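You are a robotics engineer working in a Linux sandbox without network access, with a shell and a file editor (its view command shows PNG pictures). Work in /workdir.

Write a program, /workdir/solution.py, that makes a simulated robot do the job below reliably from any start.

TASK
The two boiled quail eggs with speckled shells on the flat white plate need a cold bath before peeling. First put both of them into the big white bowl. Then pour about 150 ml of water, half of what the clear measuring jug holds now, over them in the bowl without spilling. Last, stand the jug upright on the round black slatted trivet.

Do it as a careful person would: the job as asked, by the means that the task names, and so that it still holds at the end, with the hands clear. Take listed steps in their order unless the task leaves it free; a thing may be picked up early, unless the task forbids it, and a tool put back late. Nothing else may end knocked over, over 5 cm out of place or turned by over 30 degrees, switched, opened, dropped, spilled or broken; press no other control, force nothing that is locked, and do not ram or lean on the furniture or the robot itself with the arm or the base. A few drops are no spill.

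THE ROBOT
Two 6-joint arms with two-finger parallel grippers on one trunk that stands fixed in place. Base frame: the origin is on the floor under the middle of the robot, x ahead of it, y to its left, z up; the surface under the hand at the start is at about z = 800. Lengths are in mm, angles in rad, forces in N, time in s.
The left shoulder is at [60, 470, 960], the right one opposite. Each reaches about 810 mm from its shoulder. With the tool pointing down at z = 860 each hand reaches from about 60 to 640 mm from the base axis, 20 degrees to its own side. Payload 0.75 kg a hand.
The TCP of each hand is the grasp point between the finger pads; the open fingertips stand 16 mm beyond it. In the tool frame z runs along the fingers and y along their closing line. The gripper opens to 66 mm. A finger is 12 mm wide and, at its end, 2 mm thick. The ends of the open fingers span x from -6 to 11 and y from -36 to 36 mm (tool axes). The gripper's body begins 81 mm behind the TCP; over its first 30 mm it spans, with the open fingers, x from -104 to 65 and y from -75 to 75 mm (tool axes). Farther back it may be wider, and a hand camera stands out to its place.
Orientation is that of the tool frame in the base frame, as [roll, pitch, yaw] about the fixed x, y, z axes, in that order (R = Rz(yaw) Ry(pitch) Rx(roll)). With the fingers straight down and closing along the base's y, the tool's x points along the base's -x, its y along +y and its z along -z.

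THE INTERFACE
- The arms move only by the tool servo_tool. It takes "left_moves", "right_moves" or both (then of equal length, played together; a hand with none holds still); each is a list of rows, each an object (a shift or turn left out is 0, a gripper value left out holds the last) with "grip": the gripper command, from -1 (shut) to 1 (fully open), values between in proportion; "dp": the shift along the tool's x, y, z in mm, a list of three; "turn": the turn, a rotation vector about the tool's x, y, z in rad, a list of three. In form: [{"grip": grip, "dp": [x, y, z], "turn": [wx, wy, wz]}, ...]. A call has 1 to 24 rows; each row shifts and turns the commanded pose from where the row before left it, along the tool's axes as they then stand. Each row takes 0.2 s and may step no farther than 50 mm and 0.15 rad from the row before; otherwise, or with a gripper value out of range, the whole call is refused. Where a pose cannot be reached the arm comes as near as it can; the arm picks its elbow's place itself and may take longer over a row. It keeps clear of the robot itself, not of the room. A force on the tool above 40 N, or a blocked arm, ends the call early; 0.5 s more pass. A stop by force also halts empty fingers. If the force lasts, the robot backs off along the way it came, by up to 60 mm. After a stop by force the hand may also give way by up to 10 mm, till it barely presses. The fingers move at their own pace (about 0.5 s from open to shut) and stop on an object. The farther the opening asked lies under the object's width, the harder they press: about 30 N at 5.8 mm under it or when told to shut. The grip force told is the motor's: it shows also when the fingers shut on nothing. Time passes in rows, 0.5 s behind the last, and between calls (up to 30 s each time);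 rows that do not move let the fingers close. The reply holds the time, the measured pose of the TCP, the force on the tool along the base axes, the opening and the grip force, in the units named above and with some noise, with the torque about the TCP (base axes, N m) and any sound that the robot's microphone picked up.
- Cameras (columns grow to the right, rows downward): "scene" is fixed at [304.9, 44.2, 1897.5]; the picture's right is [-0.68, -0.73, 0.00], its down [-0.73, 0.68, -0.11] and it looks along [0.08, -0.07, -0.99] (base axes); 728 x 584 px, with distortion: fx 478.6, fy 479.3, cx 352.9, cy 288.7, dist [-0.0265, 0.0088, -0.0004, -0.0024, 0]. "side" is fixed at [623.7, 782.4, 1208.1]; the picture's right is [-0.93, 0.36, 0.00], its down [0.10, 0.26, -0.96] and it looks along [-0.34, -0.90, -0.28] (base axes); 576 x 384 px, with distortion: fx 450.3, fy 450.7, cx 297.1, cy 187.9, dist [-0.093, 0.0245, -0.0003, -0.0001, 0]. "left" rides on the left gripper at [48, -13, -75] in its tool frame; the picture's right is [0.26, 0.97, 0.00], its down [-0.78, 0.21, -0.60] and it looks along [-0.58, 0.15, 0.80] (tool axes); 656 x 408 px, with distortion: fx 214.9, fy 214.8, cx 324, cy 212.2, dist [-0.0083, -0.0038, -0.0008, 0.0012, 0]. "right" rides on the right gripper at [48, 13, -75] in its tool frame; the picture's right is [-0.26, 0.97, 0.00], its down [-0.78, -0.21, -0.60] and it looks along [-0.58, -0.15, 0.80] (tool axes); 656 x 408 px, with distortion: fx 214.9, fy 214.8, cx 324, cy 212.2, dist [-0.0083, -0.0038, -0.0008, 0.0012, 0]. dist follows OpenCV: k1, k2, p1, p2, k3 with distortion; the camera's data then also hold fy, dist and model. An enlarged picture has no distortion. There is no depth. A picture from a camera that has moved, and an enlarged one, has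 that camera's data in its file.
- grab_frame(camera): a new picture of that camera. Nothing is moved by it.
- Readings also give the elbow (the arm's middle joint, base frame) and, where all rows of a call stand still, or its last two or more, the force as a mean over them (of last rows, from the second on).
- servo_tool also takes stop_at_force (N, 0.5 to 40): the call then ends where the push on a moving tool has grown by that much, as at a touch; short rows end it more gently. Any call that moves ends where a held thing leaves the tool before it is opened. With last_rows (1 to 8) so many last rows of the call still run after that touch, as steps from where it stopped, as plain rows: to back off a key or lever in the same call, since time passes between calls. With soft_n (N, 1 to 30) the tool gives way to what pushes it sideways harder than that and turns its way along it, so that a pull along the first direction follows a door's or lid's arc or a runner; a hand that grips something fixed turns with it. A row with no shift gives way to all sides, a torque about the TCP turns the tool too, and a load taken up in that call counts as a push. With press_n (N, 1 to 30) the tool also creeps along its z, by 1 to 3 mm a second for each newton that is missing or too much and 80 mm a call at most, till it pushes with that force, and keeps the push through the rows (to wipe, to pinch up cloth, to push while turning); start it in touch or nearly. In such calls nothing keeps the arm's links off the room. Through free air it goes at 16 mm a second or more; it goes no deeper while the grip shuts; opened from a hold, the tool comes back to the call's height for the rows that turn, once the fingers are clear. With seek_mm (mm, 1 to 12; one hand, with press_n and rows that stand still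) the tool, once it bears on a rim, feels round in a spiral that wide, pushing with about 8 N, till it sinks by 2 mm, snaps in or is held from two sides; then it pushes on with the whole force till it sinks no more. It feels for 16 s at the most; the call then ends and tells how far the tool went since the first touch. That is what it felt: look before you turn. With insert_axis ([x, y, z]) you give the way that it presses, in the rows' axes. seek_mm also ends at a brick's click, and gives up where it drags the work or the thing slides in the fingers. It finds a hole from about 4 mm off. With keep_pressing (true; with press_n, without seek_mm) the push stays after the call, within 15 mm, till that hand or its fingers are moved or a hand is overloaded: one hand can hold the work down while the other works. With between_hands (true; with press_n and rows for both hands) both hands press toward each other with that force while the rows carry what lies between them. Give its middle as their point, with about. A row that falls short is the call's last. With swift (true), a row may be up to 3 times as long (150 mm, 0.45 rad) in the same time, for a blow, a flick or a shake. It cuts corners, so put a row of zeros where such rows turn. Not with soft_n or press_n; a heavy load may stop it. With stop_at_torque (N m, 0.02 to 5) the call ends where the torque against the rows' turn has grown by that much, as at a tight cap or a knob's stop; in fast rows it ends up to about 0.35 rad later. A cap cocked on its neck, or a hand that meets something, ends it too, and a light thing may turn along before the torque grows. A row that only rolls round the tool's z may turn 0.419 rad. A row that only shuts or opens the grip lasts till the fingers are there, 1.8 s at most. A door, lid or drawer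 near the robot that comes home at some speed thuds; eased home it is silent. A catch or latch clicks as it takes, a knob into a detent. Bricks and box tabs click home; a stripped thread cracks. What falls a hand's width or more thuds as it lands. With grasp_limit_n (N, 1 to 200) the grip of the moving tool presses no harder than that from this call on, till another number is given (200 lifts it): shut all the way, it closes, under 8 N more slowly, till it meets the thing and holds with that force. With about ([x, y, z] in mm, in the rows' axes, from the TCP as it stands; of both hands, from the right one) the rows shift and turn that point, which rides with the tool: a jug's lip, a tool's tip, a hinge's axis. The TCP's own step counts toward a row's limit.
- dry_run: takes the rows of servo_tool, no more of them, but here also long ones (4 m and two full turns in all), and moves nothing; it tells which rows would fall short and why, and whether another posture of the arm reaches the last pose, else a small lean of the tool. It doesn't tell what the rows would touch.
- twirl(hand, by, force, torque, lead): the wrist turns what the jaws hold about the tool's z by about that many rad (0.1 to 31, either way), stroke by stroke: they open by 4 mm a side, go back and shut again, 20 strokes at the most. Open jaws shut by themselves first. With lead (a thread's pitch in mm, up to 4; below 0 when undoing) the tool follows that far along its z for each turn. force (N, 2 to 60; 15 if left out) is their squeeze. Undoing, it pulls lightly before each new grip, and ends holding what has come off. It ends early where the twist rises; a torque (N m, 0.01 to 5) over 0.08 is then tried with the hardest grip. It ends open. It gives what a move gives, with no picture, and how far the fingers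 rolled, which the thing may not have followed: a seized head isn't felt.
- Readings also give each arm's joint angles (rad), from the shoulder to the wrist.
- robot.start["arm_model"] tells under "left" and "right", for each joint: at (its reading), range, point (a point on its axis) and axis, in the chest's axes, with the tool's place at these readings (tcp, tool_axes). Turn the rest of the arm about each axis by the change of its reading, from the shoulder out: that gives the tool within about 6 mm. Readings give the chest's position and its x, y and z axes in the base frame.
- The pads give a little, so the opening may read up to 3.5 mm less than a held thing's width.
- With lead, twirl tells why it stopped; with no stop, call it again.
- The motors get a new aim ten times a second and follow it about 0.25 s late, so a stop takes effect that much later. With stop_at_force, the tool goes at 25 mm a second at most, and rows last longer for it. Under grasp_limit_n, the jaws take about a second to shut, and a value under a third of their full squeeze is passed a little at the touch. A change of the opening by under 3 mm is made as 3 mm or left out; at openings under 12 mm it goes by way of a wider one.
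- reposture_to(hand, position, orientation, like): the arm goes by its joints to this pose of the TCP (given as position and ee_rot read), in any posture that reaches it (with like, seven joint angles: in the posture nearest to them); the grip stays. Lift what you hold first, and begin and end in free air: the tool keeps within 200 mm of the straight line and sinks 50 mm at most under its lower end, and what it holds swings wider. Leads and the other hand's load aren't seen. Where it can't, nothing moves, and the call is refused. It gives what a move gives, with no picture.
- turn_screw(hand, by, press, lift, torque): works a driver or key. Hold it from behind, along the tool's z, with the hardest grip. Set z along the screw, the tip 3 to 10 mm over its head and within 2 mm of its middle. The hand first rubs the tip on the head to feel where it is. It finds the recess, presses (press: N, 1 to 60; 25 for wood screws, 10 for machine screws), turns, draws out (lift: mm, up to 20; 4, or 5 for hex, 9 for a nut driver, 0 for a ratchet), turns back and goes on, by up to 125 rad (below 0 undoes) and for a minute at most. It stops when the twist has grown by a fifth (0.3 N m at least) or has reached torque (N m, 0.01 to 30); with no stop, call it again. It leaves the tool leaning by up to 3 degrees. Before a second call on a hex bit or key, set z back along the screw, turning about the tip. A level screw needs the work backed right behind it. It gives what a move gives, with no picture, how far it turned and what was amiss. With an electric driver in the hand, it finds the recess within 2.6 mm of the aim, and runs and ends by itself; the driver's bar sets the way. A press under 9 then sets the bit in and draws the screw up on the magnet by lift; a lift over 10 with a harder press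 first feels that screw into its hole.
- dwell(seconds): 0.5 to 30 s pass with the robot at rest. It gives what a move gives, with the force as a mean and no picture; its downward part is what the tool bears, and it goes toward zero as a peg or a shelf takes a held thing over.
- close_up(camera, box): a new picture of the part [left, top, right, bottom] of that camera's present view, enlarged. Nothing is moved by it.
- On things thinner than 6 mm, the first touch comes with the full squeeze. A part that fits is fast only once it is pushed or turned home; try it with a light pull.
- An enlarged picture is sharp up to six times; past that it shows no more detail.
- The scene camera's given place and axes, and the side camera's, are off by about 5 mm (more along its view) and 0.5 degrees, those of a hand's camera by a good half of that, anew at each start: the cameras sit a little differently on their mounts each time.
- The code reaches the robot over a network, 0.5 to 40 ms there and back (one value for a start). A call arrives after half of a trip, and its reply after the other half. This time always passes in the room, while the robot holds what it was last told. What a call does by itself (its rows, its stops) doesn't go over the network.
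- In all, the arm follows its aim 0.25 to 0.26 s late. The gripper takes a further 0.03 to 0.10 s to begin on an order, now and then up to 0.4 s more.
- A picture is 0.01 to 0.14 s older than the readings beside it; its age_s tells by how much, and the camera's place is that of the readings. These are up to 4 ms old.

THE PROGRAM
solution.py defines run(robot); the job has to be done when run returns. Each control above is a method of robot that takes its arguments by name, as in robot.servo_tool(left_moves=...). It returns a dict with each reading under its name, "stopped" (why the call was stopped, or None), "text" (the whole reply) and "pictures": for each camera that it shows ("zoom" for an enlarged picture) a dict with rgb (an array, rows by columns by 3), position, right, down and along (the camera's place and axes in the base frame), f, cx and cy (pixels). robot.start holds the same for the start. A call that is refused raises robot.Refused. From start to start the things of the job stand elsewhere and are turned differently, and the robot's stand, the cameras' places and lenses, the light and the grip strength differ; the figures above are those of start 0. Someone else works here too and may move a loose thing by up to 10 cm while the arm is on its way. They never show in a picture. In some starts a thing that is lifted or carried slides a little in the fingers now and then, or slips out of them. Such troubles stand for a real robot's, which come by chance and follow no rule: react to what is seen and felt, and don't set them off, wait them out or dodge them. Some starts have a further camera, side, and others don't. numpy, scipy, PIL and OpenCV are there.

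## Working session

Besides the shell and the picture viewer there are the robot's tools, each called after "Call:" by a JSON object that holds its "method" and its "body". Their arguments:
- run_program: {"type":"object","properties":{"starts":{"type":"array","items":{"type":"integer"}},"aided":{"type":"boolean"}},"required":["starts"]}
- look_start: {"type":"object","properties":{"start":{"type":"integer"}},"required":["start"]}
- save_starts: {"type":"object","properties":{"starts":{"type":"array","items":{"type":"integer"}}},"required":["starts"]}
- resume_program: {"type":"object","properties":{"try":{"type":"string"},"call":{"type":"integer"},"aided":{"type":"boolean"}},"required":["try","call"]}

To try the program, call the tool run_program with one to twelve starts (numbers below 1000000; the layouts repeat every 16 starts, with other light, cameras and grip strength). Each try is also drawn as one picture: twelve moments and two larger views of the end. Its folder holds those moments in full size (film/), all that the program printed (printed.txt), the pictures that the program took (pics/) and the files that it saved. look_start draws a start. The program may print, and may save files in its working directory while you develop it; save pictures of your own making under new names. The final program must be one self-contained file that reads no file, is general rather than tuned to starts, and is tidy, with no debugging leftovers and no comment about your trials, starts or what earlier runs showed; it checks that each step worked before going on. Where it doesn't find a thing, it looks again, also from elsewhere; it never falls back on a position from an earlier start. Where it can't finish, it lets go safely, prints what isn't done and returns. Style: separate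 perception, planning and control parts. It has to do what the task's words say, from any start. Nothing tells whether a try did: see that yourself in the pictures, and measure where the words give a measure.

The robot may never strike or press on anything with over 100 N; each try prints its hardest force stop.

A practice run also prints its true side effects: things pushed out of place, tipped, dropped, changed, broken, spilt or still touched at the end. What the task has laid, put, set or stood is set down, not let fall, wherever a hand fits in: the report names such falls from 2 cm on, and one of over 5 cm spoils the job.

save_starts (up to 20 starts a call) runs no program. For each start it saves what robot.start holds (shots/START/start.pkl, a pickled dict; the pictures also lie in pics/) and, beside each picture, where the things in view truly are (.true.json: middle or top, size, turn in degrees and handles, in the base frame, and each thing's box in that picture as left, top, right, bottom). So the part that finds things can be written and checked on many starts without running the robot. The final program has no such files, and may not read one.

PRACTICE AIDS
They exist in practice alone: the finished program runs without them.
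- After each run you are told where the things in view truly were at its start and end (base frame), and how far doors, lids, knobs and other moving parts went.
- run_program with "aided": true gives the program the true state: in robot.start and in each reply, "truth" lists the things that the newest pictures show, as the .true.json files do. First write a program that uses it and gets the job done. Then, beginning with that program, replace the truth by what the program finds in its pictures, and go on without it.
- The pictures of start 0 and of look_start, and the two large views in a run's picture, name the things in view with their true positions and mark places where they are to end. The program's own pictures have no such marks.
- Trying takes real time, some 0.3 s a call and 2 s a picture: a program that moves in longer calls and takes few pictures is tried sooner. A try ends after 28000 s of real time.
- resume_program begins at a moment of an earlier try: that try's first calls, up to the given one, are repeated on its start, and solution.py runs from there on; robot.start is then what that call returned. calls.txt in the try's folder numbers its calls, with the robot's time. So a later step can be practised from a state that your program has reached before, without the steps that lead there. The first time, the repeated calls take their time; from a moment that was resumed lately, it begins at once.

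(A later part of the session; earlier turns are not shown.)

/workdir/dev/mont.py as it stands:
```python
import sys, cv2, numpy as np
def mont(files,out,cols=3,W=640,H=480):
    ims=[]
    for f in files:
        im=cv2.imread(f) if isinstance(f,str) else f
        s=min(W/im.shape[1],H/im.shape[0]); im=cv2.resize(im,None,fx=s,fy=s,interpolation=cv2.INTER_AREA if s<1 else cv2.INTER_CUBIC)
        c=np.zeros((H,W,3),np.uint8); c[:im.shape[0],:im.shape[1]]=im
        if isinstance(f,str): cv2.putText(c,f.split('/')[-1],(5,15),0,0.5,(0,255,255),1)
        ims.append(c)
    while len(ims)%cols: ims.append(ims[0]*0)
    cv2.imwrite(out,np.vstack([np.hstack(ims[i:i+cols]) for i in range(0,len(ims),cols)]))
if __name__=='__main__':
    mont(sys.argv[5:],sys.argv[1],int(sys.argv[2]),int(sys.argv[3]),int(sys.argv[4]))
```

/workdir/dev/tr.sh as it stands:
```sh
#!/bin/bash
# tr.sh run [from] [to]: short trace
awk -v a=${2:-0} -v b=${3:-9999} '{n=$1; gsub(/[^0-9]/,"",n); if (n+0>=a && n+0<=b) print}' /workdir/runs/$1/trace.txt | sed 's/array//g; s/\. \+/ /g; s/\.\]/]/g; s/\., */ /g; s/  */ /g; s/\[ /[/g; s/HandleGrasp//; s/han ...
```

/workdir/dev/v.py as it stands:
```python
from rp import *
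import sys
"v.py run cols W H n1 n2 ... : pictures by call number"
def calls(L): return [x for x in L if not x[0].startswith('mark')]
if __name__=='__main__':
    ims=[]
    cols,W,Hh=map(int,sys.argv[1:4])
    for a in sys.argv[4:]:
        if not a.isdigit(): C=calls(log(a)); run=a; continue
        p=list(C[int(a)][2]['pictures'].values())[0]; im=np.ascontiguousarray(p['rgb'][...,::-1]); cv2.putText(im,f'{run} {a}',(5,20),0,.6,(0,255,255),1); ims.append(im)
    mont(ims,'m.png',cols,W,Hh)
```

Call:
{"method": "run_program", "body": {"starts": [34,35,37,38,40,41,42,43,44,45,46,32], "aided": true}}

```text
start 34: the program ran to its end; ended at 304 s after 251 calls; force stops 0; side effects: none; picture: runs/022_start34/film.png
truly, at the start (base frame, mm): quail egg middle [407.0, 80.0, 819.0], turned 60.0 degrees; serving bowl middle [370.0, -140.0, 850.0], turned -90.0 degrees; quail egg middle [343.0, 127.0, 819.0], turned -122.0 degrees; measuring jug middle [338.0, -384.0, 872.0], turned -104.0 degrees; trivet middle [638.0, -173.0, 809.0], turned -49.0 degrees; left burner knob middle [539.0, 600.0, 851.0], turned to 0.0 degrees (shut 0.0, open 160.0)
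truly, at the end (base frame, mm): quail egg middle [352.0, -123.0, 821.0], turned -145.0 degrees; serving bowl middle [370.0, -140.0, 850.0], turned -90.0 degrees; quail egg middle [382.0, -169.0, 821.0], turned -136.0 degrees; measuring jug middle [631.0, -170.0, 890.0], turned -173.0 degrees; trivet middle [638.0, -173.0, 809.0], turned -49.0 degrees
truly, parts that move: left burner knob turns from 0 (shut) to 160 (open) degrees: 0 at the start, 0 to 0 on the way, 0 at the end; right burner knob turns from 0 (shut) to 160 (open) degrees: 0 at the start, 0 to 0 on the way, 0 at the end; dial turns from 0 (shut) to 355 (open) degrees: 0 at the start, 0 to 0 on the way, 0 at the end
Done, with about 155 ml in the bowl.

start 35: the program ran to its end; ended at 207 s after 161 calls; force stops 0; side effects: none; picture: runs/022_start35/film.png
truly, at the start (base frame, mm): quail egg middle [486.0, 242.0, 819.0], turned -40.0 degrees; serving bowl middle [420.0, 10.0, 850.0], turned -90.0 degrees; quail egg middle [390.0, 213.0, 819.0], turned 86.0 degrees; measuring jug middle [396.0, -295.0, 872.0], turned 46.0 degrees; trivet middle [674.0, -79.0, 809.0], turned 8.0 degrees; side plate middle [430.0, 250.0, 810.0], turned -90.0 degrees
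truly, at the end (base frame, mm): quail egg middle [437.0, -22.0, 821.0], turned -54.0 degrees; serving bowl middle [420.0, 10.0, 850.0], turned -90.0 degrees; quail egg middle [408.0, 28.0, 821.0], turned 127.0 degrees; measuring jug middle [660.0, -68.0, 890.0], turned 168.0 degrees; trivet middle [674.0, -79.0, 809.0], turned 8.0 degrees
truly, parts that move: right burner knob turns from 0 (shut) to 160 (open) degrees: 0 at the start, 0 to 0 on the way, 0 at the end; top counter unit drawer slides from 0 (shut) to 475 (open) mm: 0 at the start, 0 to 0 on the way, 0 at the end; dial turns from 0 (shut) to 355 (open) degrees: 0 at the start, 0 to 0 on the way, 0 at the end
Done, with about 150 ml in the bowl.

start 37: the program ran to its end; ended at 239 s after 164 calls; force stops 0; side effects: none; picture: runs/022_start37/film.png
truly, at the start (base frame, mm): quail egg middle [428.0, 355.0, 819.0], turned -76.0 degrees; serving bowl middle [370.0, 110.0, 850.0], turned -90.0 degrees; quail egg middle [358.0, 334.0, 819.0], turned 119.0 degrees; measuring jug middle [370.0, -164.0, 872.0], turned -13.0 degrees; trivet middle [659.0, 102.0, 809.0], turned 95.0 degrees; side plate middle [380.0, 350.0, 810.0], turned -90.0 degrees; right burner knob middle [539.0, 482.0, 851.0], turned to 0.0 degrees (shut 0.0, open 160.0); cup of peas middle [530.0, -190.0, 838.0], turned -90.0 degrees
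truly, at the end (base frame, mm): quail egg middle [348.0, 107.0, 821.0], turned 160.0 degrees; serving bowl middle [370.0, 110.0, 850.0], turned -90.0 degrees; quail egg middle [389.0, 120.0, 821.0], turned -46.0 degrees; measuring jug middle [650.0, 78.0, 890.0], turned -74.0 degrees; trivet middle [659.0, 102.0, 809.0], turned 95.0 degrees
truly, parts that move: right burner knob turns from 0 (shut) to 160 (open) degrees: 0 at the start, 0 to 0 on the way, 0 at the end; dial turns from 0 (shut) to 355 (open) degrees: 0 at the start, 0 to 0 on the way, 0 at the end
Done, with about 146 ml in the bowl.

start 38: the program ran to its end; ended at 280 s after 227 calls; force stops 0; side effects: none; picture: runs/022_start38/film.png
truly, at the start (base frame, mm): quail egg middle [434.0, 87.0, 819.0], turned -111.0 degrees; serving bowl middle [370.0, -140.0, 850.0], turned -90.0 degrees; quail egg middle [352.0, 136.0, 819.0], turned -176.0 degrees; measuring jug middle [334.0, -424.0, 872.0], turned -19.0 degrees; trivet middle [694.0, -186.0, 809.0], turned -12.0 degrees; left burner knob middle [539.0, 600.0, 851.0], turned to 0.0 degrees (shut 0.0, open 160.0); skimmer middle [735.0, 513.0, 1042.0], turned -121.0 degrees; cup of peas middle [530.0, -440.0, 838.0], turned -90.0 degrees; right burner knob middle [539.0, 232.0, 851.0], turned to 0.0 degrees (shut 0.0, open 160.0); aluminium pot middle [765.0, 600.0, 984.0], turned -90.0 degrees; quail egg middle [758.0, 622.0, 981.0], turned 58.0 degrees; quail egg middle [772.0, 597.0, 975.0], turned 126.0 degrees; gas stove middle [736.0, 410.0, 855.0], turned -90.0 degrees; top counter unit drawer middle [460.0, 405.0, 684.0], slid to 0.0 (shut 0.0, open 475.0); quail egg middle [794.0, 577.0, 979.0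], turned -166.0 degrees; quail egg middle [776.0, 648.0, 985.0], turned 58.0 degrees
truly, at the end (base frame, mm): quail egg middle [382.0, -153.0, 822.0], turned -117.0 degrees; serving bowl middle [370.0, -140.0, 850.0], turned -90.0 degrees; quail egg middle [358.0, -115.0, 821.0], turned 72.0 degrees; measuring jug middle [692.0, -210.0, 890.0], turned -117.0 degrees; trivet middle [694.0, -186.0, 809.0], turned -12.0 degrees
truly, parts that move: left burner knob turns from 0 (shut) to 160 (open) degrees: 0 at the start, 0 to 0 on the way, 0 at the end; right burner knob turns from 0 (shut) to 160 (open) degrees: 0 at the start, 0 to 0 on the way, 0 at the end; top counter unit drawer slides from 0 (shut) to 475 (open) mm: 0 at the start, 0 to 0 on the way, 0 at the end; second counter unit drawer slides from 0 (shut) to 475 (open) mm: 0 at the start, 0 to 0 on the way, 0 at the end; third counter unit drawer slides from 0 (shut) to 475 (open) mm: 0 at the start, 0 to 0 on the way, 0 at the end; dial turns from 0 (shut) to 355 (open) degrees: 0 at the start, 0 to 0 on the way, 0 at the end
Done, with about 149 ml in the bowl.

start 40: the program ran to its end; ended at 210 s after 180 calls; force stops 5, the hardest at 53 N; side effects: none; picture: runs/022_start40/film.png
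truly, at the start (base frame, mm): quail egg middle [422.0, 126.0, 819.0], turned -101.0 degrees; serving bowl middle [370.0, -140.0, 850.0], turned -90.0 degrees; quail egg middle [372.0, 114.0, 819.0], turned -139.0 degrees; measuring jug middle [337.0, -433.0, 872.0], turned -20.0 degrees; trivet middle [692.0, -216.0, 809.0], turned -4.0 degrees; left burner knob middle [539.0, 600.0, 851.0], turned to 0.0 degrees (shut 0.0, open 160.0); cup of peas middle [530.0, -440.0, 838.0], turned -90.0 degrees
truly, at the end (base frame, mm): quail egg middle [422.0, 126.0, 819.0], turned -101.0 degrees; serving bowl middle [370.0, -140.0, 850.0], turned -90.0 degrees; quail egg middle [497.0, 192.0, 813.0], turned -33.0 degrees; measuring jug middle [337.0, -433.0, 872.0], turned -20.0 degrees; trivet middle [692.0, -216.0, 809.0], turned -4.0 degrees
truly, parts that move: left burner knob turns from 0 (shut) to 160 (open) degrees: 0 at the start, 0 to 0 on the way, 0 at the end; right burner knob turns from 0 (shut) to 160 (open) degrees: 0 at the start, 0 to 0 on the way, 0 at the end
Looking again, because the left arm was stopped.
Looking again, because the left arm was stopped.
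Looking again, because the left arm was stopped.
Looking again, because the left arm was stopped.
Looking again, because the egg is no longer where it was.
Looking again, because the left arm was stopped.
Not done: the eggs are not both in the bowl; the water is not poured; the jug is not on the trivet

start 41: the program ran to its end; ended at 212 s after 161 calls; force stops 0; side effects: none; picture: runs/022_start41/film.png
truly, at the start (base frame, mm): quail egg middle [325.0, 271.0, 819.0], turned -81.0 degrees; serving bowl middle [370.0, 60.0, 850.0], turned -90.0 degrees; quail egg middle [394.0, 243.0, 819.0], turned 32.0 degrees; measuring jug middle [362.0, -239.0, 872.0], turned 149.0 degrees; trivet middle [620.0, 20.0, 809.0], turned 0.0 degrees; side plate middle [380.0, 300.0, 810.0], turned -90.0 degrees; cup of peas middle [530.0, -240.0, 838.0], turned -90.0 degrees; right burner knob middle [539.0, 432.0, 851.0], turned to 0.0 degrees (shut 0.0, open 160.0)
truly, at the end (base frame, mm): quail egg middle [357.0, 79.0, 821.0], turned 122.0 degrees; serving bowl middle [370.0, 60.0, 850.0], turned -90.0 degrees; quail egg middle [387.0, 39.0, 821.0], turned 100.0 degrees; measuring jug middle [601.0, 20.0, 890.0], turned -172.0 degrees; trivet middle [620.0, 20.0, 809.0], turned 0.0 degrees
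truly, parts that move: right burner knob turns from 0 (shut) to 160 (open) degrees: 0 at the start, 0 to 0 on the way, 0 at the end; dial turns from 0 (shut) to 355 (open) degrees: 0 at the start, 0 to 0 on the way, 0 at the end
Done, with about 162 ml in the bowl.

start 42: the program ran to its end; ended at 294 s after 177 calls; force stops 0; side effects: none; picture: runs/022_start42/film.png
truly, at the start (base frame, mm): quail egg middle [363.0, 50.0, 819.0], turned -19.0 degrees; serving bowl middle [370.0, -140.0, 850.0], turned -90.0 degrees; quail egg middle [381.0, 140.0, 819.0], turned 51.0 degrees; measuring jug middle [370.0, -455.0, 872.0], turned -91.0 degrees; trivet middle [694.0, -188.0, 809.0], turned -65.0 degrees; left burner knob middle [539.0, 600.0, 851.0], turned to 0.0 degrees (shut 0.0, open 160.0); cup of peas middle [530.0, -440.0, 838.0], turned -90.0 degrees; skimmer middle [735.0, 513.0, 1042.0], turned -121.0 degrees; right burner knob middle [539.0, 232.0, 851.0], turned to 0.0 degrees (shut 0.0, open 160.0); aluminium pot middle [765.0, 600.0, 984.0], turned -90.0 degrees; cup of sweetcorn middle [655.0, -485.0, 838.0], turned -90.0 degrees; gas stove middle [736.0, 410.0, 855.0], turned -90.0 degrees; quail egg middle [794.0, 577.0, 979.0], turned -166.0 degrees; quail egg middle [776.0, 647.0, 985.0], turned 58.0 degrees; quail egg middle [786.0, 620.0, 975.0], turned -61.0 degrees; pan support middle [765.0, 587.0, 910.0], turned -90.0 degrees
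truly, at the end (base frame, mm): quail egg middle [384.0, -126.0, 821.0], turned 53.0 degrees; serving bowl middle [370.0, -140.0, 850.0], turned -90.0 degrees; quail egg middle [377.0, -169.0, 821.0], turned 109.0 degrees; measuring jug middle [370.0, -455.0, 872.0], turned -91.0 degrees; trivet middle [694.0, -188.0, 809.0], turned -65.0 degrees
truly, parts that move: left burner knob turns from 0 (shut) to 160 (open) degrees: 0 at the start, 0 to 0 on the way, 0 at the end; right burner knob turns from 0 (shut) to 160 (open) degrees: 0 at the start, 0 to 0 on the way, 0 at the end
Looking again, because the egg is not in the fingers.
Looking again, because the jug is not to be seen where it was.
Looking again, because the jug is not to be seen where it was.
Looking again, because the jug is not to be seen where it was.
Looking again, because the jug is not to be seen where it was.
Looking again, because the jug is not to be seen where it was.
Not done: the water is not poured; the jug is not on the trivet

start 43: the program ran to its end; ended at 216 s after 164 calls; force stops 0; side effects: none; picture: runs/022_start43/film.png
truly, at the start (base frame, mm): quail egg middle [426.0, 230.0, 819.0], turned -99.0 degrees; serving bowl middle [381.0, -74.0, 850.0], turned -7.0 degrees; quail egg middle [348.0, 221.0, 819.0], turned 28.0 degrees; measuring jug middle [324.0, -338.0, 872.0], turned 101.0 degrees; trivet middle [647.0, -108.0, 809.0], turned -93.0 degrees; side plate middle [380.0, 200.0, 810.0], turned -90.0 degrees; cup of peas middle [530.0, -340.0, 838.0], turned -90.0 degrees; right burner knob middle [539.0, 332.0, 851.0], turned to 0.0 degrees (shut 0.0, open 160.0)
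truly, at the end (base frame, mm): quail egg middle [365.0, -48.0, 821.0], turned 118.0 degrees; serving bowl middle [381.0, -74.0, 850.0], turned -7.0 degrees; quail egg middle [401.0, -98.0, 821.0], turned 124.0 degrees; measuring jug middle [641.0, -101.0, 890.0], turned 177.0 degrees; trivet middle [647.0, -108.0, 809.0], turned -93.0 degrees
truly, parts that move: right burner knob turns from 0 (shut) to 160 (open) degrees: 0 at the start, 0 to 0 on the way, 0 at the end; top counter unit drawer slides from 0 (shut) to 475 (open) mm: 0 at the start, 0 to 0 on the way, 0 at the end; second counter unit drawer slides from 0 (shut) to 475 (open) mm: 0 at the start, 0 to 0 on the way, 0 at the end; dial turns from 0 (shut) to 355 (open) degrees: 0 at the start, 0 to 0 on the way, 0 at the end
Done, with about 143 ml in the bowl.

start 44: the program ran to its end; ended at 227 s after 172 calls; force stops 0; side effects: none; picture: runs/022_start44/film.png
truly, at the start (base frame, mm): quail egg middle [426.0, 300.0, 819.0], turned -48.0 degrees; serving bowl middle [370.0, 60.0, 850.0], turned -90.0 degrees; quail egg middle [359.0, 248.0, 819.0], turned 82.0 degrees; measuring jug middle [341.0, -177.0, 872.0], turned 157.0 degrees; trivet middle [631.0, 22.0, 809.0], turned 84.0 degrees; side plate middle [380.0, 300.0, 810.0], turned -90.0 degrees; right burner knob middle [539.0, 432.0, 851.0], turned to 0.0 degrees (shut 0.0, open 160.0); cup of peas middle [530.0, -240.0, 838.0], turned -90.0 degrees
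truly, at the end (base frame, mm): quail egg middle [359.0, 74.0, 821.0], turned -51.0 degrees; serving bowl middle [370.0, 60.0, 850.0], turned -90.0 degrees; quail egg middle [368.0, 36.0, 821.0], turned 121.0 degrees; measuring jug middle [618.0, 38.0, 890.0], turned 178.0 degrees; trivet middle [631.0, 22.0, 809.0], turned 84.0 degrees
truly, parts that move: right burner knob turns from 0 (shut) to 160 (open) degrees: 0 at the start, 0 to 0 on the way, 0 at the end; dial turns from 0 (shut) to 355 (open) degrees: 0 at the start, 0 to 0 on the way, 0 at the end
Looking again, because the jug is not to be seen where it was.
Done, with about 157 ml in the bowl.

start 45: the program ran to its end; ended at 304 s after 201 calls; force stops 0; side effects: none; picture: runs/022_start45/film.png
truly, at the start (base frame, mm): quail egg middle [434.0, 427.0, 819.0], turned 1.0 degrees; serving bowl middle [370.0, 150.0, 850.0], turned -178.0 degrees; quail egg middle [377.0, 384.0, 819.0], turned 136.0 degrees; measuring jug middle [352.0, -144.0, 872.0], turned 77.0 degrees; trivet middle [692.0, 124.0, 809.0], turned -33.0 degrees; side plate middle [380.0, 400.0, 810.0], turned -90.0 degrees; right burner knob middle [539.0, 532.0, 851.0], turned to 0.0 degrees (shut 0.0, open 160.0); burner cap middle [765.0, 532.0, 908.0], turned -90.0 degrees; pan support middle [772.0, 522.0, 910.0], turned -54.0 degrees; wooden spatula middle [710.0, 300.0, 806.0], turned -2.0 degrees
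truly, at the end (base frame, mm): quail egg middle [353.0, 151.0, 821.0], turned -24.0 degrees; serving bowl middle [370.0, 150.0, 850.0], turned -178.0 degrees; quail egg middle [389.0, 166.0, 821.0], turned -46.0 degrees; measuring jug middle [680.0, 118.0, 890.0], turned -149.0 degrees; trivet middle [692.0, 124.0, 809.0], turned -33.0 degrees
truly, parts that move: right burner knob turns from 0 (shut) to 160 (open) degrees: 0 at the start, 0 to 0 on the way, 0 at the end; dial turns from 0 (shut) to 355 (open) degrees: 0 at the start, 0 to 0 on the way, 0 at the end
Done, with about 154 ml in the bowl.

start 46: the program ran to its end; ended at 211 s after 167 calls; force stops 0; side effects: none; picture: runs/022_start46/film.png
truly, at the start (base frame, mm): quail egg middle [359.0, 246.0, 819.0], turned -91.0 degrees; serving bowl middle [370.0, -40.0, 850.0], turned -90.0 degrees; quail egg middle [355.0, 197.0, 819.0], turned 29.0 degrees; measuring jug middle [335.0, -298.0, 872.0], turned -137.0 degrees; trivet middle [687.0, -101.0, 809.0], turned -77.0 degrees; side plate middle [380.0, 200.0, 810.0], turned -90.0 degrees; cup of peas middle [530.0, -340.0, 838.0], turned -90.0 degrees; right burner knob middle [539.0, 332.0, 851.0], turned to 0.0 degrees (shut 0.0, open 160.0)
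truly, at the end (base frame, mm): quail egg middle [371.0, -69.0, 821.0], turned -78.0 degrees; serving bowl middle [370.0, -40.0, 850.0], turned -90.0 degrees; quail egg middle [357.0, -20.0, 821.0], turned 121.0 degrees; measuring jug middle [687.0, -107.0, 890.0], turned -88.0 degrees; trivet middle [687.0, -101.0, 809.0], turned -77.0 degrees
truly, parts that move: right burner knob turns from 0 (shut) to 160 (open) degrees: 0 at the start, 0 to 0 on the way, 0 at the end; dial turns from 0 (shut) to 355 (open) degrees: 0 at the start, 0 to 0 on the way, 0 at the end
Done, with about 152 ml in the bowl.

start 32: the program ran to its end; ended at 224 s after 169 calls; force stops 0; side effects: none; picture: runs/022_start32/film.png
truly, at the start (base frame, mm): quail egg middle [441.0, 195.0, 819.0], turned -128.0 degrees; serving bowl middle [363.0, -56.0, 850.0], turned 1.0 degrees; quail egg middle [364.0, 260.0, 819.0], turned 88.0 degrees; measuring jug middle [290.0, -310.0, 872.0], turned -90.0 degrees; trivet middle [651.0, -71.0, 809.0], turned -152.0 degrees; side plate middle [380.0, 200.0, 810.0], turned -90.0 degrees; right burner knob middle [539.0, 332.0, 851.0], turned to 0.0 degrees (shut 0.0, open 160.0)
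truly, at the end (base frame, mm): quail egg middle [354.0, -57.0, 821.0], turned -21.0 degrees; serving bowl middle [363.0, -56.0, 850.0], turned 1.0 degrees; quail egg middle [378.0, -77.0, 821.0], turned -91.0 degrees; measuring jug middle [642.0, -67.0, 890.0], turned 170.0 degrees; trivet middle [651.0, -71.0, 809.0], turned -152.0 degrees
truly, parts that move: right burner knob turns from 0 (shut) to 160 (open) degrees: 0 at the start, 0 to 0 on the way, 0 at the end; top counter unit drawer slides from 0 (shut) to 475 (open) mm: 0 at the start, 0 to 0 on the way, 0 at the end; dial turns from 0 (shut) to 355 (open) degrees: 0 at the start, 0 to 0 on the way, 0 at the end
Done, with about 158 ml in the bowl.
```

```bash
cd /workdir/dev; ./tr.sh 022_start40 | head -70; echo; ./tr.sh 022_start42
```

```text
[8] SURVEY bowl [369 -143 898] plate [379 96 818] trivet [688 -216 818] jug [324 -429 800] 161 eggs [([421 123]), ([372 111])] cups 2
[8] FORCED RELAY [493 190 822]
[8] PICK left [372 111 819] -2.41 0
[11] error left [-1.8 3.3 -1.1] [1.2 -2.6 -0.1] at [363 114 946]
[11] egg shift [-1.5 0.6 0 ] -2
[13] reach [369 110 870] miss [-1 0.4 -0.3] [0.1 -0 0.2] lag [-2 1 -2] w 44.0
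[14] egg shift [-0.5 0.2 0 ] -3
[15] reach [368 110 852] miss [-0.5 -0.9 0.2] [-0.2 -0.2 -0.2] lag [-2 0 -2] w 44.0
[17] reach [368 110 828] miss [0.3 -1.9 0.5] [0.1 0 0.1] lag [-3 -1 -2] w 44.0
[19] closed 25.3
[20] reach [367 113 950] miss [0.4 -1.9 13.5] [-2.1 -1.5 -0 ] lag [0 -2 19] w 25.3
[22] error left [-3.1 1.8 -0.8] [1.6 -1.6 -0 ] at [413 131 946]
[24] reach [493 190 864] miss [3.8 -0.6 4.1] [0 -0.6 -0.1] lag [2 -0 1] w 25.3
[25] bowl moved False
[28] reach [493 190 842] miss [-2.4 0 -2.1] [0.4 0.7 -0 ] lag [-1 0 -2] w 25.3
[30] reach [493 190 824] miss [-1.7 -0.7 -0.6] [0.1 0.2 0.1] lag [-3 -1 -2] w 25.3
[32] reach [494 190 950] miss [1.7 -2.6 15.9] [-1.6 -2.1 0.2] lag [1 -2 21] w 38.4
[44] SURVEY bowl [369 -143 898] plate [379 96 818] trivet [688 -216 818] jug [325 -429 800] 160 eggs [([421 123]), ([493 191])] cups 2
[44] PICK left [493 191 814] 5.3 0
[47] error left [-5 1.3 0.1] [1.9 -2.5 -0 ] at [407 130 948]
[48] reach [494 189 950] miss [1.4 -1.9 2.1] [-0.9 0.3 -0.2] lag [1 -2 2] w 44.2
[49] egg shift [2.3 -2.4 0 ] 18
[51] reach [496 187 864] miss [-1.1 -0.5 -0.6] [-0.2 0.1 -0.3] lag [-2 -0 -3] w 44.2
[52] egg shift [-2.3 0.7 0 ] 1
[54] reach [494 187 846] miss [-0.4 2.1 -8.8] [0.6 0.6 -0.4] lag [-3 3 -18] w 43.1
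[55] STOP stopped in row 3 (left hand): the force on the tool passed its limit at 40 N (the readings are from after the stop); the commanded pose is now the measured one
[56] reach [494 184 950] miss [1.7 -1.9 7.8] [-0.9 -1.3 0.4] lag [1 -2 14] w 43.3
[56] PRINT AGAIN the left arm was stopped.
[68] SURVEY bowl [369 -143 898] plate [379 96 818] trivet [688 -216 818] jug [324 -429 800] 160 eggs [([421 123]), ([493 191])] cups 2
[68] PICK left [493 191 814] 5.24 0
[71] error left [-4.5 0.6 0.1] [2.1 -2.3 -0 ] at [410 131 953]
[72] reach [494 189 950] miss [0.5 -1.7 -2.9] [0.1 0.6 0.3] lag [0 -1 -2] w 43.3
[73] egg shift [2.3 -2.4 0 ] 22
[75] reach [496 186 864] miss [-2.2 0.2 -1.2] [0.2 0.2 -0.1] lag [-4 -1 -9] w 43.3
[76] egg shift [-1.9 0.3 0 ] 2
[78] reach [494 187 846] miss [0 4 -7.7] [0.5 0.5 -0.1] lag [-4 5 -23] w 42.1
[80] STOP stopped in row 3 (left hand): the force on the tool passed its limit at 53 N (the readings are from after the stop); the commanded pose is now the measured one
[81] reach [493 181 950] miss [0.2 -0.5 10.7] [-0.8 -1.6 0.6] lag [0 -0 17] w 40.2
[81] PRINT AGAIN the left arm was stopped.
[93] SURVEY bowl [369 -143 898] plate [379 96 818] trivet [688 -216 818] jug [324 -429 800] 160 eggs [([421 123]), ([493 191])] cups 2
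[93] PICK left [493 191 814] 5.3 0
[96] error left [-4.6 0.2 0.1] [2.3 -2.4 0.1] at [412 129 955]
[97] reach [494 189 950] miss [0.9 -1.8 -3.4] [0.2 0.6 0.3] lag [1 -1 -3] w 44.2
[98] egg shift [2.8 -2.4 0 ] 18
[100] reach [497 187 864] miss [-2.2 0.5 -2.1] [0.3 -0 -0 ] lag [-4 -0 -10] w 44.1
[101] egg shift [-2.2 0 0 ] -1
[103] reach [494 187 846] miss [-0.6 3.2 -8.8] [0.6 0.7 -0.1] lag [-6 4 -26] w 42.8
[104] STOP stopped in row 3 (left hand): the force on the tool passed its limit at 40 N (the readings are from after the stop); the commanded pose is now the measured one
[105] reach [494 182 950] miss [0.8 -2.2 9.3] [-0.8 -1.3 0.6] lag [1 -2 15] w 43.3
[105] PRINT AGAIN the left arm was stopped.
[117] SURVEY bowl [369 -143 898] plate [379 96 818] trivet [688 -216 818] jug [324 -429 800] 161 eggs [([421 123]), ([493 191])] cups 2
[117] PICK left [493 191 814] 5.3 0
[120] error left [-4.5 0.3 0.1] [2.3 -2.2 0 ] at [412 131 954]
[121] reach [494 189 950] miss [0.2 -1.2 -3.6] [0.2 0.8 1 ] lag [0 -1 -3] w 43.3
[122] egg shift [3 -2.5 0 ] 18
[124] reach [497 186 864] miss [-1.9 0 -2.5] [0.1 0.3 -0.1] lag [-4 0 -9] w 43.3
[125] egg shift [-2.1 0.4 0 ] 2
[127] reach [495 187 846] miss [0.6 2.9 -7 ] [0.5 0.3 -0.4] lag [-4 4 -22] w 42.1
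[129] STOP stopped in row 3 (left hand): the force on the tool passed its limit at 51 N (the readings are from after the stop); the commanded pose is now the measured one
[130] reach [494 182 950] miss [1.2 -1.1 11.2] [-0.9 -1.6 0.7] lag [1 -1 17] w 40.5
[130] PRINT AGAIN the left arm was stopped.
[142] SURVEY bowl [369 -143 898] plate [379 96 818] trivet [688 -216 818] jug [324 -429 800] 160 eggs [([421 123]), ([493 190])] cups 2
[142] PICK left [493 190 814] 2.07 0
[147] error left [-0.4 -6.3 0 ] [2.7 -1.2 -0 ] at [413 127 954]
[148] reach [492 192 950] miss [1 -1.3 -4.4] [0.1 0.9 0.3] lag [1 -1 -4] w 44.5
[149] egg shift [2.6 -2.7 0 ] 5
[151] reach [494 190 864] miss [-2.2 -0.3 -0.1] [-0 0 0.2] lag [-4 0 -8] w 44.5
[153] reach [497 190 950] miss [0.5 -1.6 9.2] [-0.7 -1.6 0.4] lag [0 -1 15] w 44.5
[153] PRINT AGAIN the egg is no longer where it was.
[166] SURVEY bowl [369 -143 898] plate [379 96 818] trivet [688 -216 818] jug [325 -429 800] 160 eggs [([421 123]), ([493 190])] cups 2

[8] SURVEY bowl [374 -133 898] plate [384 107 818] trivet [696 -176 818] jug [376 -431 800] 90 eggs [([384 147]), ([366 57])] cups 2
[8] FORCED RELAY [498 200 822]
[8] PICK left [384 147 819] 0.92 0
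[12] error left [1.4 21.2 -9.3] [-3.6 0.6 0.2] at [385 171 941]
[12] egg shift [0.7 0.9 0 ] 2
[14] reach [386 149 870] miss [0.1 -3 2.6] [-0.7 -0.5 0.4] lag [-2 -4 -2] w 44.0
[15] egg shift [-1 2.1 0 ] -2
[17] reach [385 151 852] miss [1 0.8 1.8] [-0.1 -0.1 -0.3] lag [-3 -1 -3] w 44.0
[19] reach [385 151 828] miss [0.7 0.6 0.6] [0.1 0.1 -0 ] lag [-3 0 -4] w 44.0
[21] closed 0.0
[22] reach [384 152 950] miss [0.2 -1.7 12.6] [-2.2 -1.2 -0.3] lag [0 -1 18] w 0.0
[22] PRINT AGAIN the egg is not in the fingers.
[29] SURVEY bowl [374 -133 898] plate [384 107 818] trivet [696 -176 818] jug [376 -431 800] 90 eggs [([398 154]), ([366 57])] cups 2
[29] PICK left [398 154 819] -2.78 0
[32] error left [1.7 -0.6 -4.6] [0.1 -0.5 0 ] at [395 152 945]
[32] egg shift [1.3 -1.5 0 ] 1
[34] reach [398 151 870] miss [-0.4 -0.7 -1.1] [-0 0.4 -0.1] lag [-1 0 -4] w 44.0
[35] egg shift [-3.2 -0.8 0 ] -2
[37] reach [395 151 852] miss [-1.5 -0.2 0.6] [-0.1 -0.1 -0.1] lag [-4 -1 -4] w 44.0
[39] reach [395 151 828] miss [-0.6 0.2 0.3] [0.2 -0.1 -0.2] lag [-4 -1 -4] w 44.0
[41] closed 26.4
[42] reach [394 151 950] miss [0.4 -2.7 12.7] [-2.2 -1.1 0.1] lag [0 -2 18] w 26.4
[44] error left [11.9 9.9 -3.6] [-0.7 0.7 -0 ] at [381 -108 991]
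[46] reach [384 -151 944] miss [3.7 -12.4 1.9] [-0.3 0.4 0.1] lag [1 -13 6] w 26.4
[47] bowl moved False
[50] reach [384 -151 849] miss [-1.2 2.3 1.5] [-0.5 -0.2 0 ] lag [-3 -4 4] w 26.4
[53] reach [384 -151 831] miss [1.6 -0.2 10.8] [-0.5 -0.3 -0 ] lag [-1 -2 23] w 26.2
[55] reach [369 -127 943] miss [-1.4 -3 15.7] [-3.4 -0.6 -0.2] lag [-1 -2 26] w 38.2
[56] reach [366 -114 947] miss [-1.6 -2.2 11 ] [-3.3 -0.6 -0.2] lag [-1 -2 26] w 38.2
[62] SURVEY bowl [375 -133 898] plate [384 107 818] trivet [696 -176 818] jug [376 -431 800] 90 eggs [([382 -162]), ([366 57])] cups 2
[62] PICK left [366 57 819] 5.6 0.25
[65] error left [7.8 13 -3 ] [-1.6 1.5 -0 ] at [373 75 943]
[65] egg shift [-1.2 1.2 0 ] -2
[67] reach [365 58 870] miss [-0.7 -0.9 0.1] [-0.2 0 -0.2] lag [-3 -1 -2] w 44.2
[68] egg shift [-2.2 0.7 0 ] -5
[69] reach [363 59 852] miss [-0.5 -0.2 -0.2] [-0.3 0.1 0 ] lag [-4 -1 -2] w 44.2
[71] reach [363 59 828] miss [1.1 -0.8 -0.3] [-0 0.2 0.1] lag [-3 -1 -2] w 44.2
[73] closed 25.8
[74] reach [361 60 950] miss [0.3 -1.8 18 ] [-2.8 -0.9 -0.3] lag [0 -1 22] w 25.8
[75] reach [360 61 950] miss [-0.7 -0.9 -6.7] [-1.6 -0.3 -0.3] lag [-1 -1 17] w 25.8
[77] error left [5.7 16.2 -4.8] [-1.9 2.1 0.2] at [349 122 929]
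[79] reach [343 108 864] miss [-1.7 1.4 -1.2] [-0.2 0.2 -0.2] lag [-3 0 -3] w 25.8
[80] bowl moved False
[83] reach [343 108 848] miss [0.1 0.3 0.8] [0.2 0.3 0.1] lag [-3 1 -2] w 25.8
[85] reach [343 108 830] miss [0.8 0 -0.1] [0.2 -0.1 -0 ] lag [-1 1 -2] w 25.8
[87] reach [341 108 950] miss [0.4 -1.5 14.2] [-2.4 -0.8 -0.4] lag [0 -1 19] w 37.7
[94] SURVEY bowl [375 -133 898] plate [384 107 818] trivet [696 -176 818] jug [376 -431 800] 90 eggs [([382 -162]), ([341 103])] cups 2
[94] PICK right [341 103 819] 1.36 0.38
[97] error right [3.9 17.9 -0.1] [1 -0.8 0.3] at [342 117 946]
[97] egg shift [0.7 0.4 0 ] 3
[99] reach [341 102 870] miss [1.3 3.5 13.3] [1.4 -0.6 0 ] lag [2 2 23] w 44.0
[100] egg shift [1.1 2 0 ] -27
[102] reach [343 104 852] miss [-0.3 -0.5 -5.7] [-0.7 0.3 0 ] lag [2 3 15] w 44.0
[105] reach [343 104 828] miss [-1 0.3 -2.8] [-0.2 0.1 0.2] lag [-1 1 -1] w 44.0
[107] closed 26.4
[108] reach [338 93 946] miss [-0.1 1.8 23.2] [2.6 -1 -0.2] lag [-0 1 26] w 26.2
[109] reach [334 84 947] miss [-0.3 0.7 4.2] [2.5 -0.9 -0.2] lag [-0 1 26] w 26.2
[111] error right [7.1 14.4 -10.3] [0.4 -1.4 0 ] at [399 -95 988]
[113] reach [392 -115 944] miss [0.3 -0.1 6.9] [0.8 -0.5 0 ] lag [0 -2 15] w 26.2
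[114] bowl moved False
[117] reach [392 -115 850] miss [-0.2 -0.4 -2.4] [-0.3 -0 -0 ] lag [-1 -2 -5] w 26.2
[119] reach [392 -115 832] miss [-0.8 0.9 -0.2] [0.1 0 -0.1] lag [-2 -1 -4] w 26.2
[121] reach [392 -115 950] miss [0.1 0.3 10.9] [1.8 -1.6 -0.1] lag [0 0 17] w 38.2
[127] SURVEY bowl [375 -133 898] plate [384 107 818] trivet [696 -176 818] jug [376 -431 800] 90 eggs [([388 -119]), ([382 -162])] cups 2
[127] PLAN 1.65 ('right', side=-1, pitch=0.87, skew=0.0, flip=False) pour 75 rest [696 -176 818] 80 h 935.0
[131] PRINT AGAIN the jug is not to be seen where it was.
[138] SURVEY bowl [375 -133 898] plate [384 107 818] trivet [696 -176 818] jug [376 -431 800] 90 eggs [([388 -119]), ([382 -162])] cups 2
[138] PLAN 1.65 ('right', side=-1, pitch=0.87, skew=0.0, flip=False) pour 75 rest [696 -176 818] 80 h 935.0
[142] PRINT AGAIN the jug is not to be seen where it was.
[149] SURVEY bowl [375 -133 898] plate [384 107 818] trivet [696 -176 818] jug [376 -431 800] 90 eggs [([388 -119]), ([382 -162])] cups 2
[149] PLAN 1.65 ('right', side=-1, pitch=0.87, skew=0.0, flip=False) pour 75 rest [696 -176 818] 80 h 935.0
[153] PRINT AGAIN the jug is not to be seen where it was.
[160] SURVEY bowl [375 -133 898] plate [384 107 818] trivet [696 -176 818] jug [376 -431 800] 90 eggs [([388 -119]), ([382 -162])] cups 2
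[160] PLAN 1.65 ('right', side=-1, pitch=0.87, skew=0.0, flip=False) pour 75 rest [696 -176 818] 80 h 935.0
[164] PRINT AGAIN the jug is not to be seen where it was.
[171] SURVEY bowl [375 -133 898] plate [384 107 818] trivet [696 -176 818] jug [376 -431 800] 90 eggs [([388 -119]), ([382 -162])] cups 2
[171] PLAN 1.65 ('right', side=-1, pitch=0.87, skew=0.0, flip=False) pour 75 rest [696 -176 818] 80 h 935.0
[175] PRINT AGAIN the jug is not to be seen where it was.
[177] PRINT Not done: the water is not poured; the jug is not on the trivet
```

View /workdir/runs/022_start40/film.png

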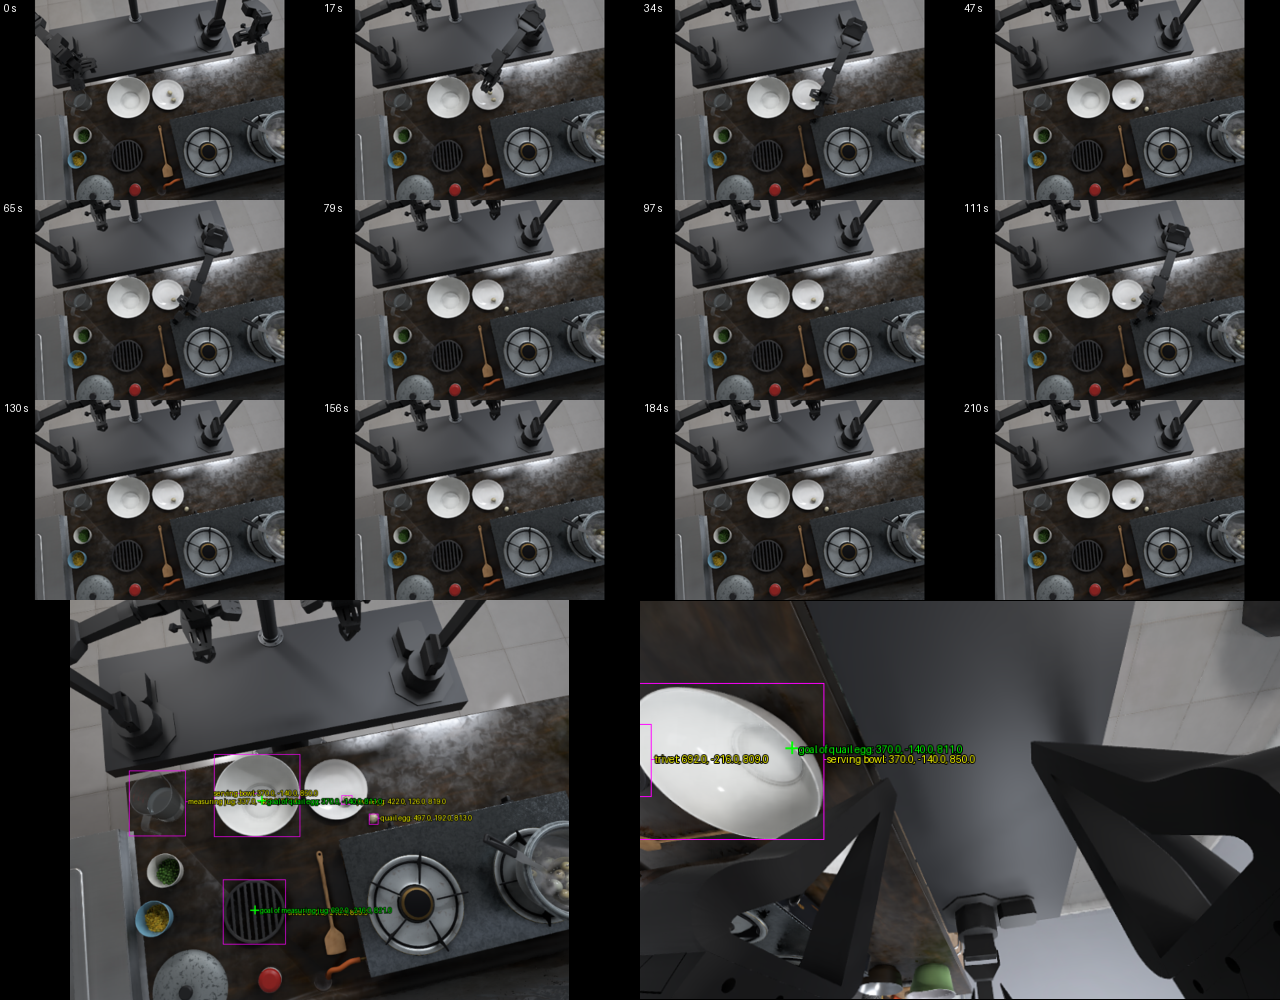

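```bash
cd /workdir/dev; python v.py 2 656 408 022_start42 12 15 131 022_start44 $(./tr.sh 022_start44 | grep -m1 AGAIN | sed 's/\].*//; s/\[//'); ./tr.sh 022_start44 | sed -n '/PLAN/,$p' | head -20; cat j4.py
```

```text
[68] PLAN 3.03 ('right', side=1, pitch=0.96, skew=0.0, flip=True) pour 15 rest [633 18 818] 0 h 873.0
[72] PRINT AGAIN the jug is not to be seen where it was.
[79] SURVEY bowl [371 54 898] plate [382 293 818] trivet [633 18 818] jug [356 -189 800] -23 eggs [([371 29]), ([361 68])] cups 2
[79] PLAN 3.01 ('right', side=1, pitch=0.96, skew=0.0, flip=True) pour 15 rest [633 18 818] 0 h 873.0
[83] error right [4.8 -13.9 -0.2] [-0.7 -2.2 0.8] at [252 -212 975]
[83] content 294
[84] reach [248 -201 975] miss [2.1 3.2 -2.3] [-0.7 0.5 -0.2] lag [2 3 -2] w 28.1
[86] reach [248 -201 925] miss [-1.1 -1.3 -1.1] [-0.2 -0.1 0.3] lag [-2 -1 -8] w 28.1
[87] error right [3.6 -13.3 -4.4] [-1.1 -2.2 0.6] at [248 -199 922]
[87] content 302
[90] reach [268 -154 889] miss [0.1 -0.8 -0.4] [0.2 0 0 ] lag [-0 2 -4] w 28.1
[92] closed 9.5
[93] reach [268 -154 924] miss [1.7 3.6 1.7] [0.8 -2.3 0.8] lag [1 3 13] w 9.5
[94] reach [268 -154 1024] miss [-0 -1.2 1.5] [0.3 -0.8 -0 ] lag [1 2 15] w 9.7
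[96] water 0 | jug off [-0 17 2] tilt true 5 bel 1.3 dyaw 0
[100] water 0 | jug off [-5 23 4] tilt true 53 bel 51.2 dyaw 5
[103] water 0 | jug off [-5 23 4] tilt true 55 bel 53.0 dyaw 5
[106] water 0 | jug off [-4 23 4] tilt true 56 bel 54.2 dyaw 6
[109] water 0 | jug off [-5 23 4] tilt true 58 bel 55.7 dyaw 5
[112] water 0 | jug off [-4 23 5] tilt true 59 bel 57.3 dyaw 7
from v import *
import sys
def jug_looks(run):
    L=log(run); last=None
    for i,(n,kw,r) in enumerate(L):
        if 'left_position' in r: last=r
        if n=='mark:jug':
            h=kw['hand']; p=L[i+1][2]['pictures'][h]; rd=reading(last,h); v=handview(p,last,h); bel=S.plus(rd,kw['error']); v.move(bel@np.linalg.inv(rd))
            yield kw,p,v,rd,bel
if __name__=='__main__':
  orig=S.fit_curves; fits=[]
  def fc(*a,**k): f=orig(*a,**k); fits.append(f); return f
  S.fit_curves=fc
  ims=[]
  for run in sys.argv[1:]:
    for kw,p,v,rd,bel in jug_looks(run):
        jug=kw['world']['jug']; r=S.sight_jug(v,bel[:3,3],jug,44.5,kw['afresh']); f=max(fits,key=lambda f:f.hits.sum()); fits.clear()
        mo=S.hand_error(f.values,bel[:3,3])
        print(run,r is not None,e6(S.difference(mo@bel,rd)),f.values[6].round(1),f'view {f.in_view():.2f} all {f.matched():.2f} handle {f.matched(S.HANDLE_CURVES):.2f}',f.hits)
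        v.move(mo); im=cv2.resize(bgr(S.View(p),g=.75),None,fx=2,fy=2,interpolation=cv2.INTER_CUBIC)
        for cu in S.jug_curves(jug,v.eye,f.values[6]):
            for q in v.project(cu): cv2.circle(im,tuple(np.clip(q*2+.5,-9,9999).round().astype(int)),1,(0,255,0),-1)
        ims.append(im[:520])
  mont(ims,'m.png',2,1000,400)
```

View /workdir/dev/m.png

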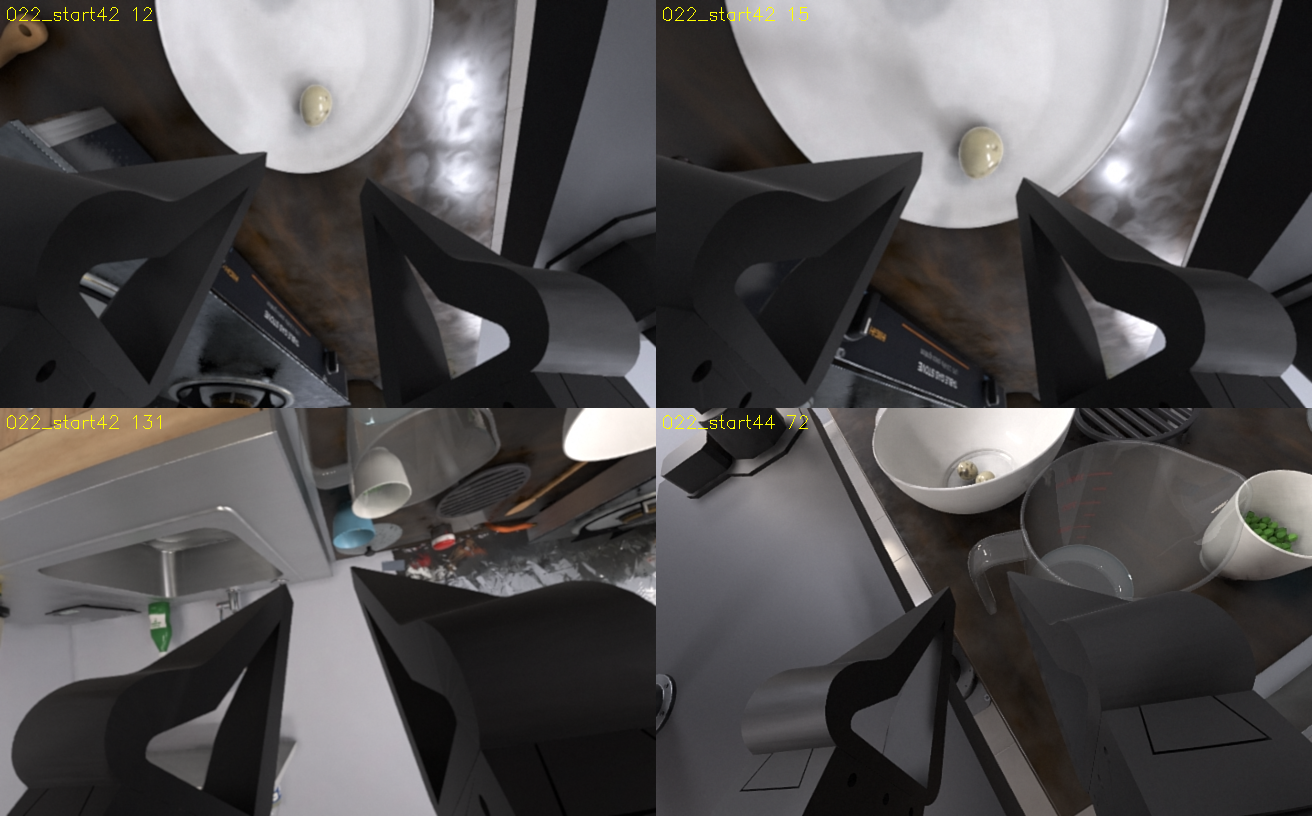

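```bash
cd /workdir/dev; python j4.py 022_start42 022_start44 2>&1 | cut -c1-200; cat rp.py
```

```text
022_start42 False [15.3  2.7 -6.9] [-3.2 -0.4  3.3] 42.5 view 0.60 all 0.58 handle 0.40 [87 11  0 14  0  0  0  0  0  0  7]
022_start42 False [15.5  3.9 -6.7] [-3.1 -0.2  3.5] 42.4 view 0.60 all 0.57 handle 0.37 [85 10  0 13  0  0  0  0  0  0  8]
022_start42 False [15.2  3.7 -7. ] [-3.2 -0.4  3.4] 42.4 view 0.59 all 0.58 handle 0.38 [86 10  0 13  0  0  0  0  0  0  7]
022_start42 False [15.5  4.  -6.3] [-3.2 -0.3  3.5] 42.4 view 0.60 all 0.56 handle 0.37 [84  9  0 14  0  0  0  0  0  0  7]
022_start42 False [15.3  4.8 -6.4] [-3.3 -0.5  3.5] 48.9 view 0.59 all 0.55 handle 0.38 [85 10  0 13  0  0  0  0  0  0  3]
022_start44 False [  4.5 -12.6   0.4] [-0.8 -2.2  0.1] 44.7 view 0.57 all 0.72 handle 0.36 [101   3   0   3  21   1   0   0   0   0  10]
022_start44 True [  4.8 -13.9  -0.2] [-0.7 -2.2  0.8] 44.9 view 0.58 all 0.74 handle 0.44 [101  10   1   2  20   2   0   0   0   0  11]
022_start44 True [  3.6 -13.3  -4.4] [-1.1 -2.2  0.6] 45.5 view 0.43 all 0.66 handle 0.68 [32  2 10 24 14  2  0  0  0  0 12]
from tw import *
import cv2
from mont import mont
from scipy.spatial.transform import Rotation
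np.set_printoptions(precision=2,suppress=True,linewidth=200)
def log(d): return pickle.load(open(f'/workdir/runs/{d}/log.pkl','rb'))
def frames(L):
    "yields (index, camera, picture, last readings, last mark)"
    last=None; mark=None
    for i,(n,kw,r) in enumerate(L):
        if n.startswith('mark'): mark=(n[5:],kw)
        if 'left_position' in r: last=r
        if n in('grab_frame','close_up'): yield i,n,kw['camera'],list(r['pictures'].values())[0],last,mark
def reading(r,h): return S.pose(r[h+'_position'],Rotation.from_euler('xyz',r[h+'_ee_rot']).as_matrix())
def handview(p,r,h):
    v=S.View(p)
    for s in (-1,1): v.hide(S.transform(reading(r,h),S.finger_points(r[h+'_grip_width'],s)[:-4]))
    return v
def bgr(v,p=None,g=1):
    im=np.nan_to_num(v.rgb,nan=-1); 
    if p is not None: im=np.where(im<0,p['rgb']*.7+np.array([0,0,50]),im)
    return np.clip(255*(np.maximum(im[...,::-1],0)/255)**g,0,255).astype(np.uint8).copy()
def dots(im,v,P,c=(0,0,255),r=1):
    for q in v.project(P):
        if np.isfinite(q).all() and abs(q).max()<1e4: cv2.circle(im,tuple(q.round().astype(int)),r,c,-1)
def e6(v): return f'{v[:3].round(1)} {np.degrees(v[3:]).round(1)}'
```

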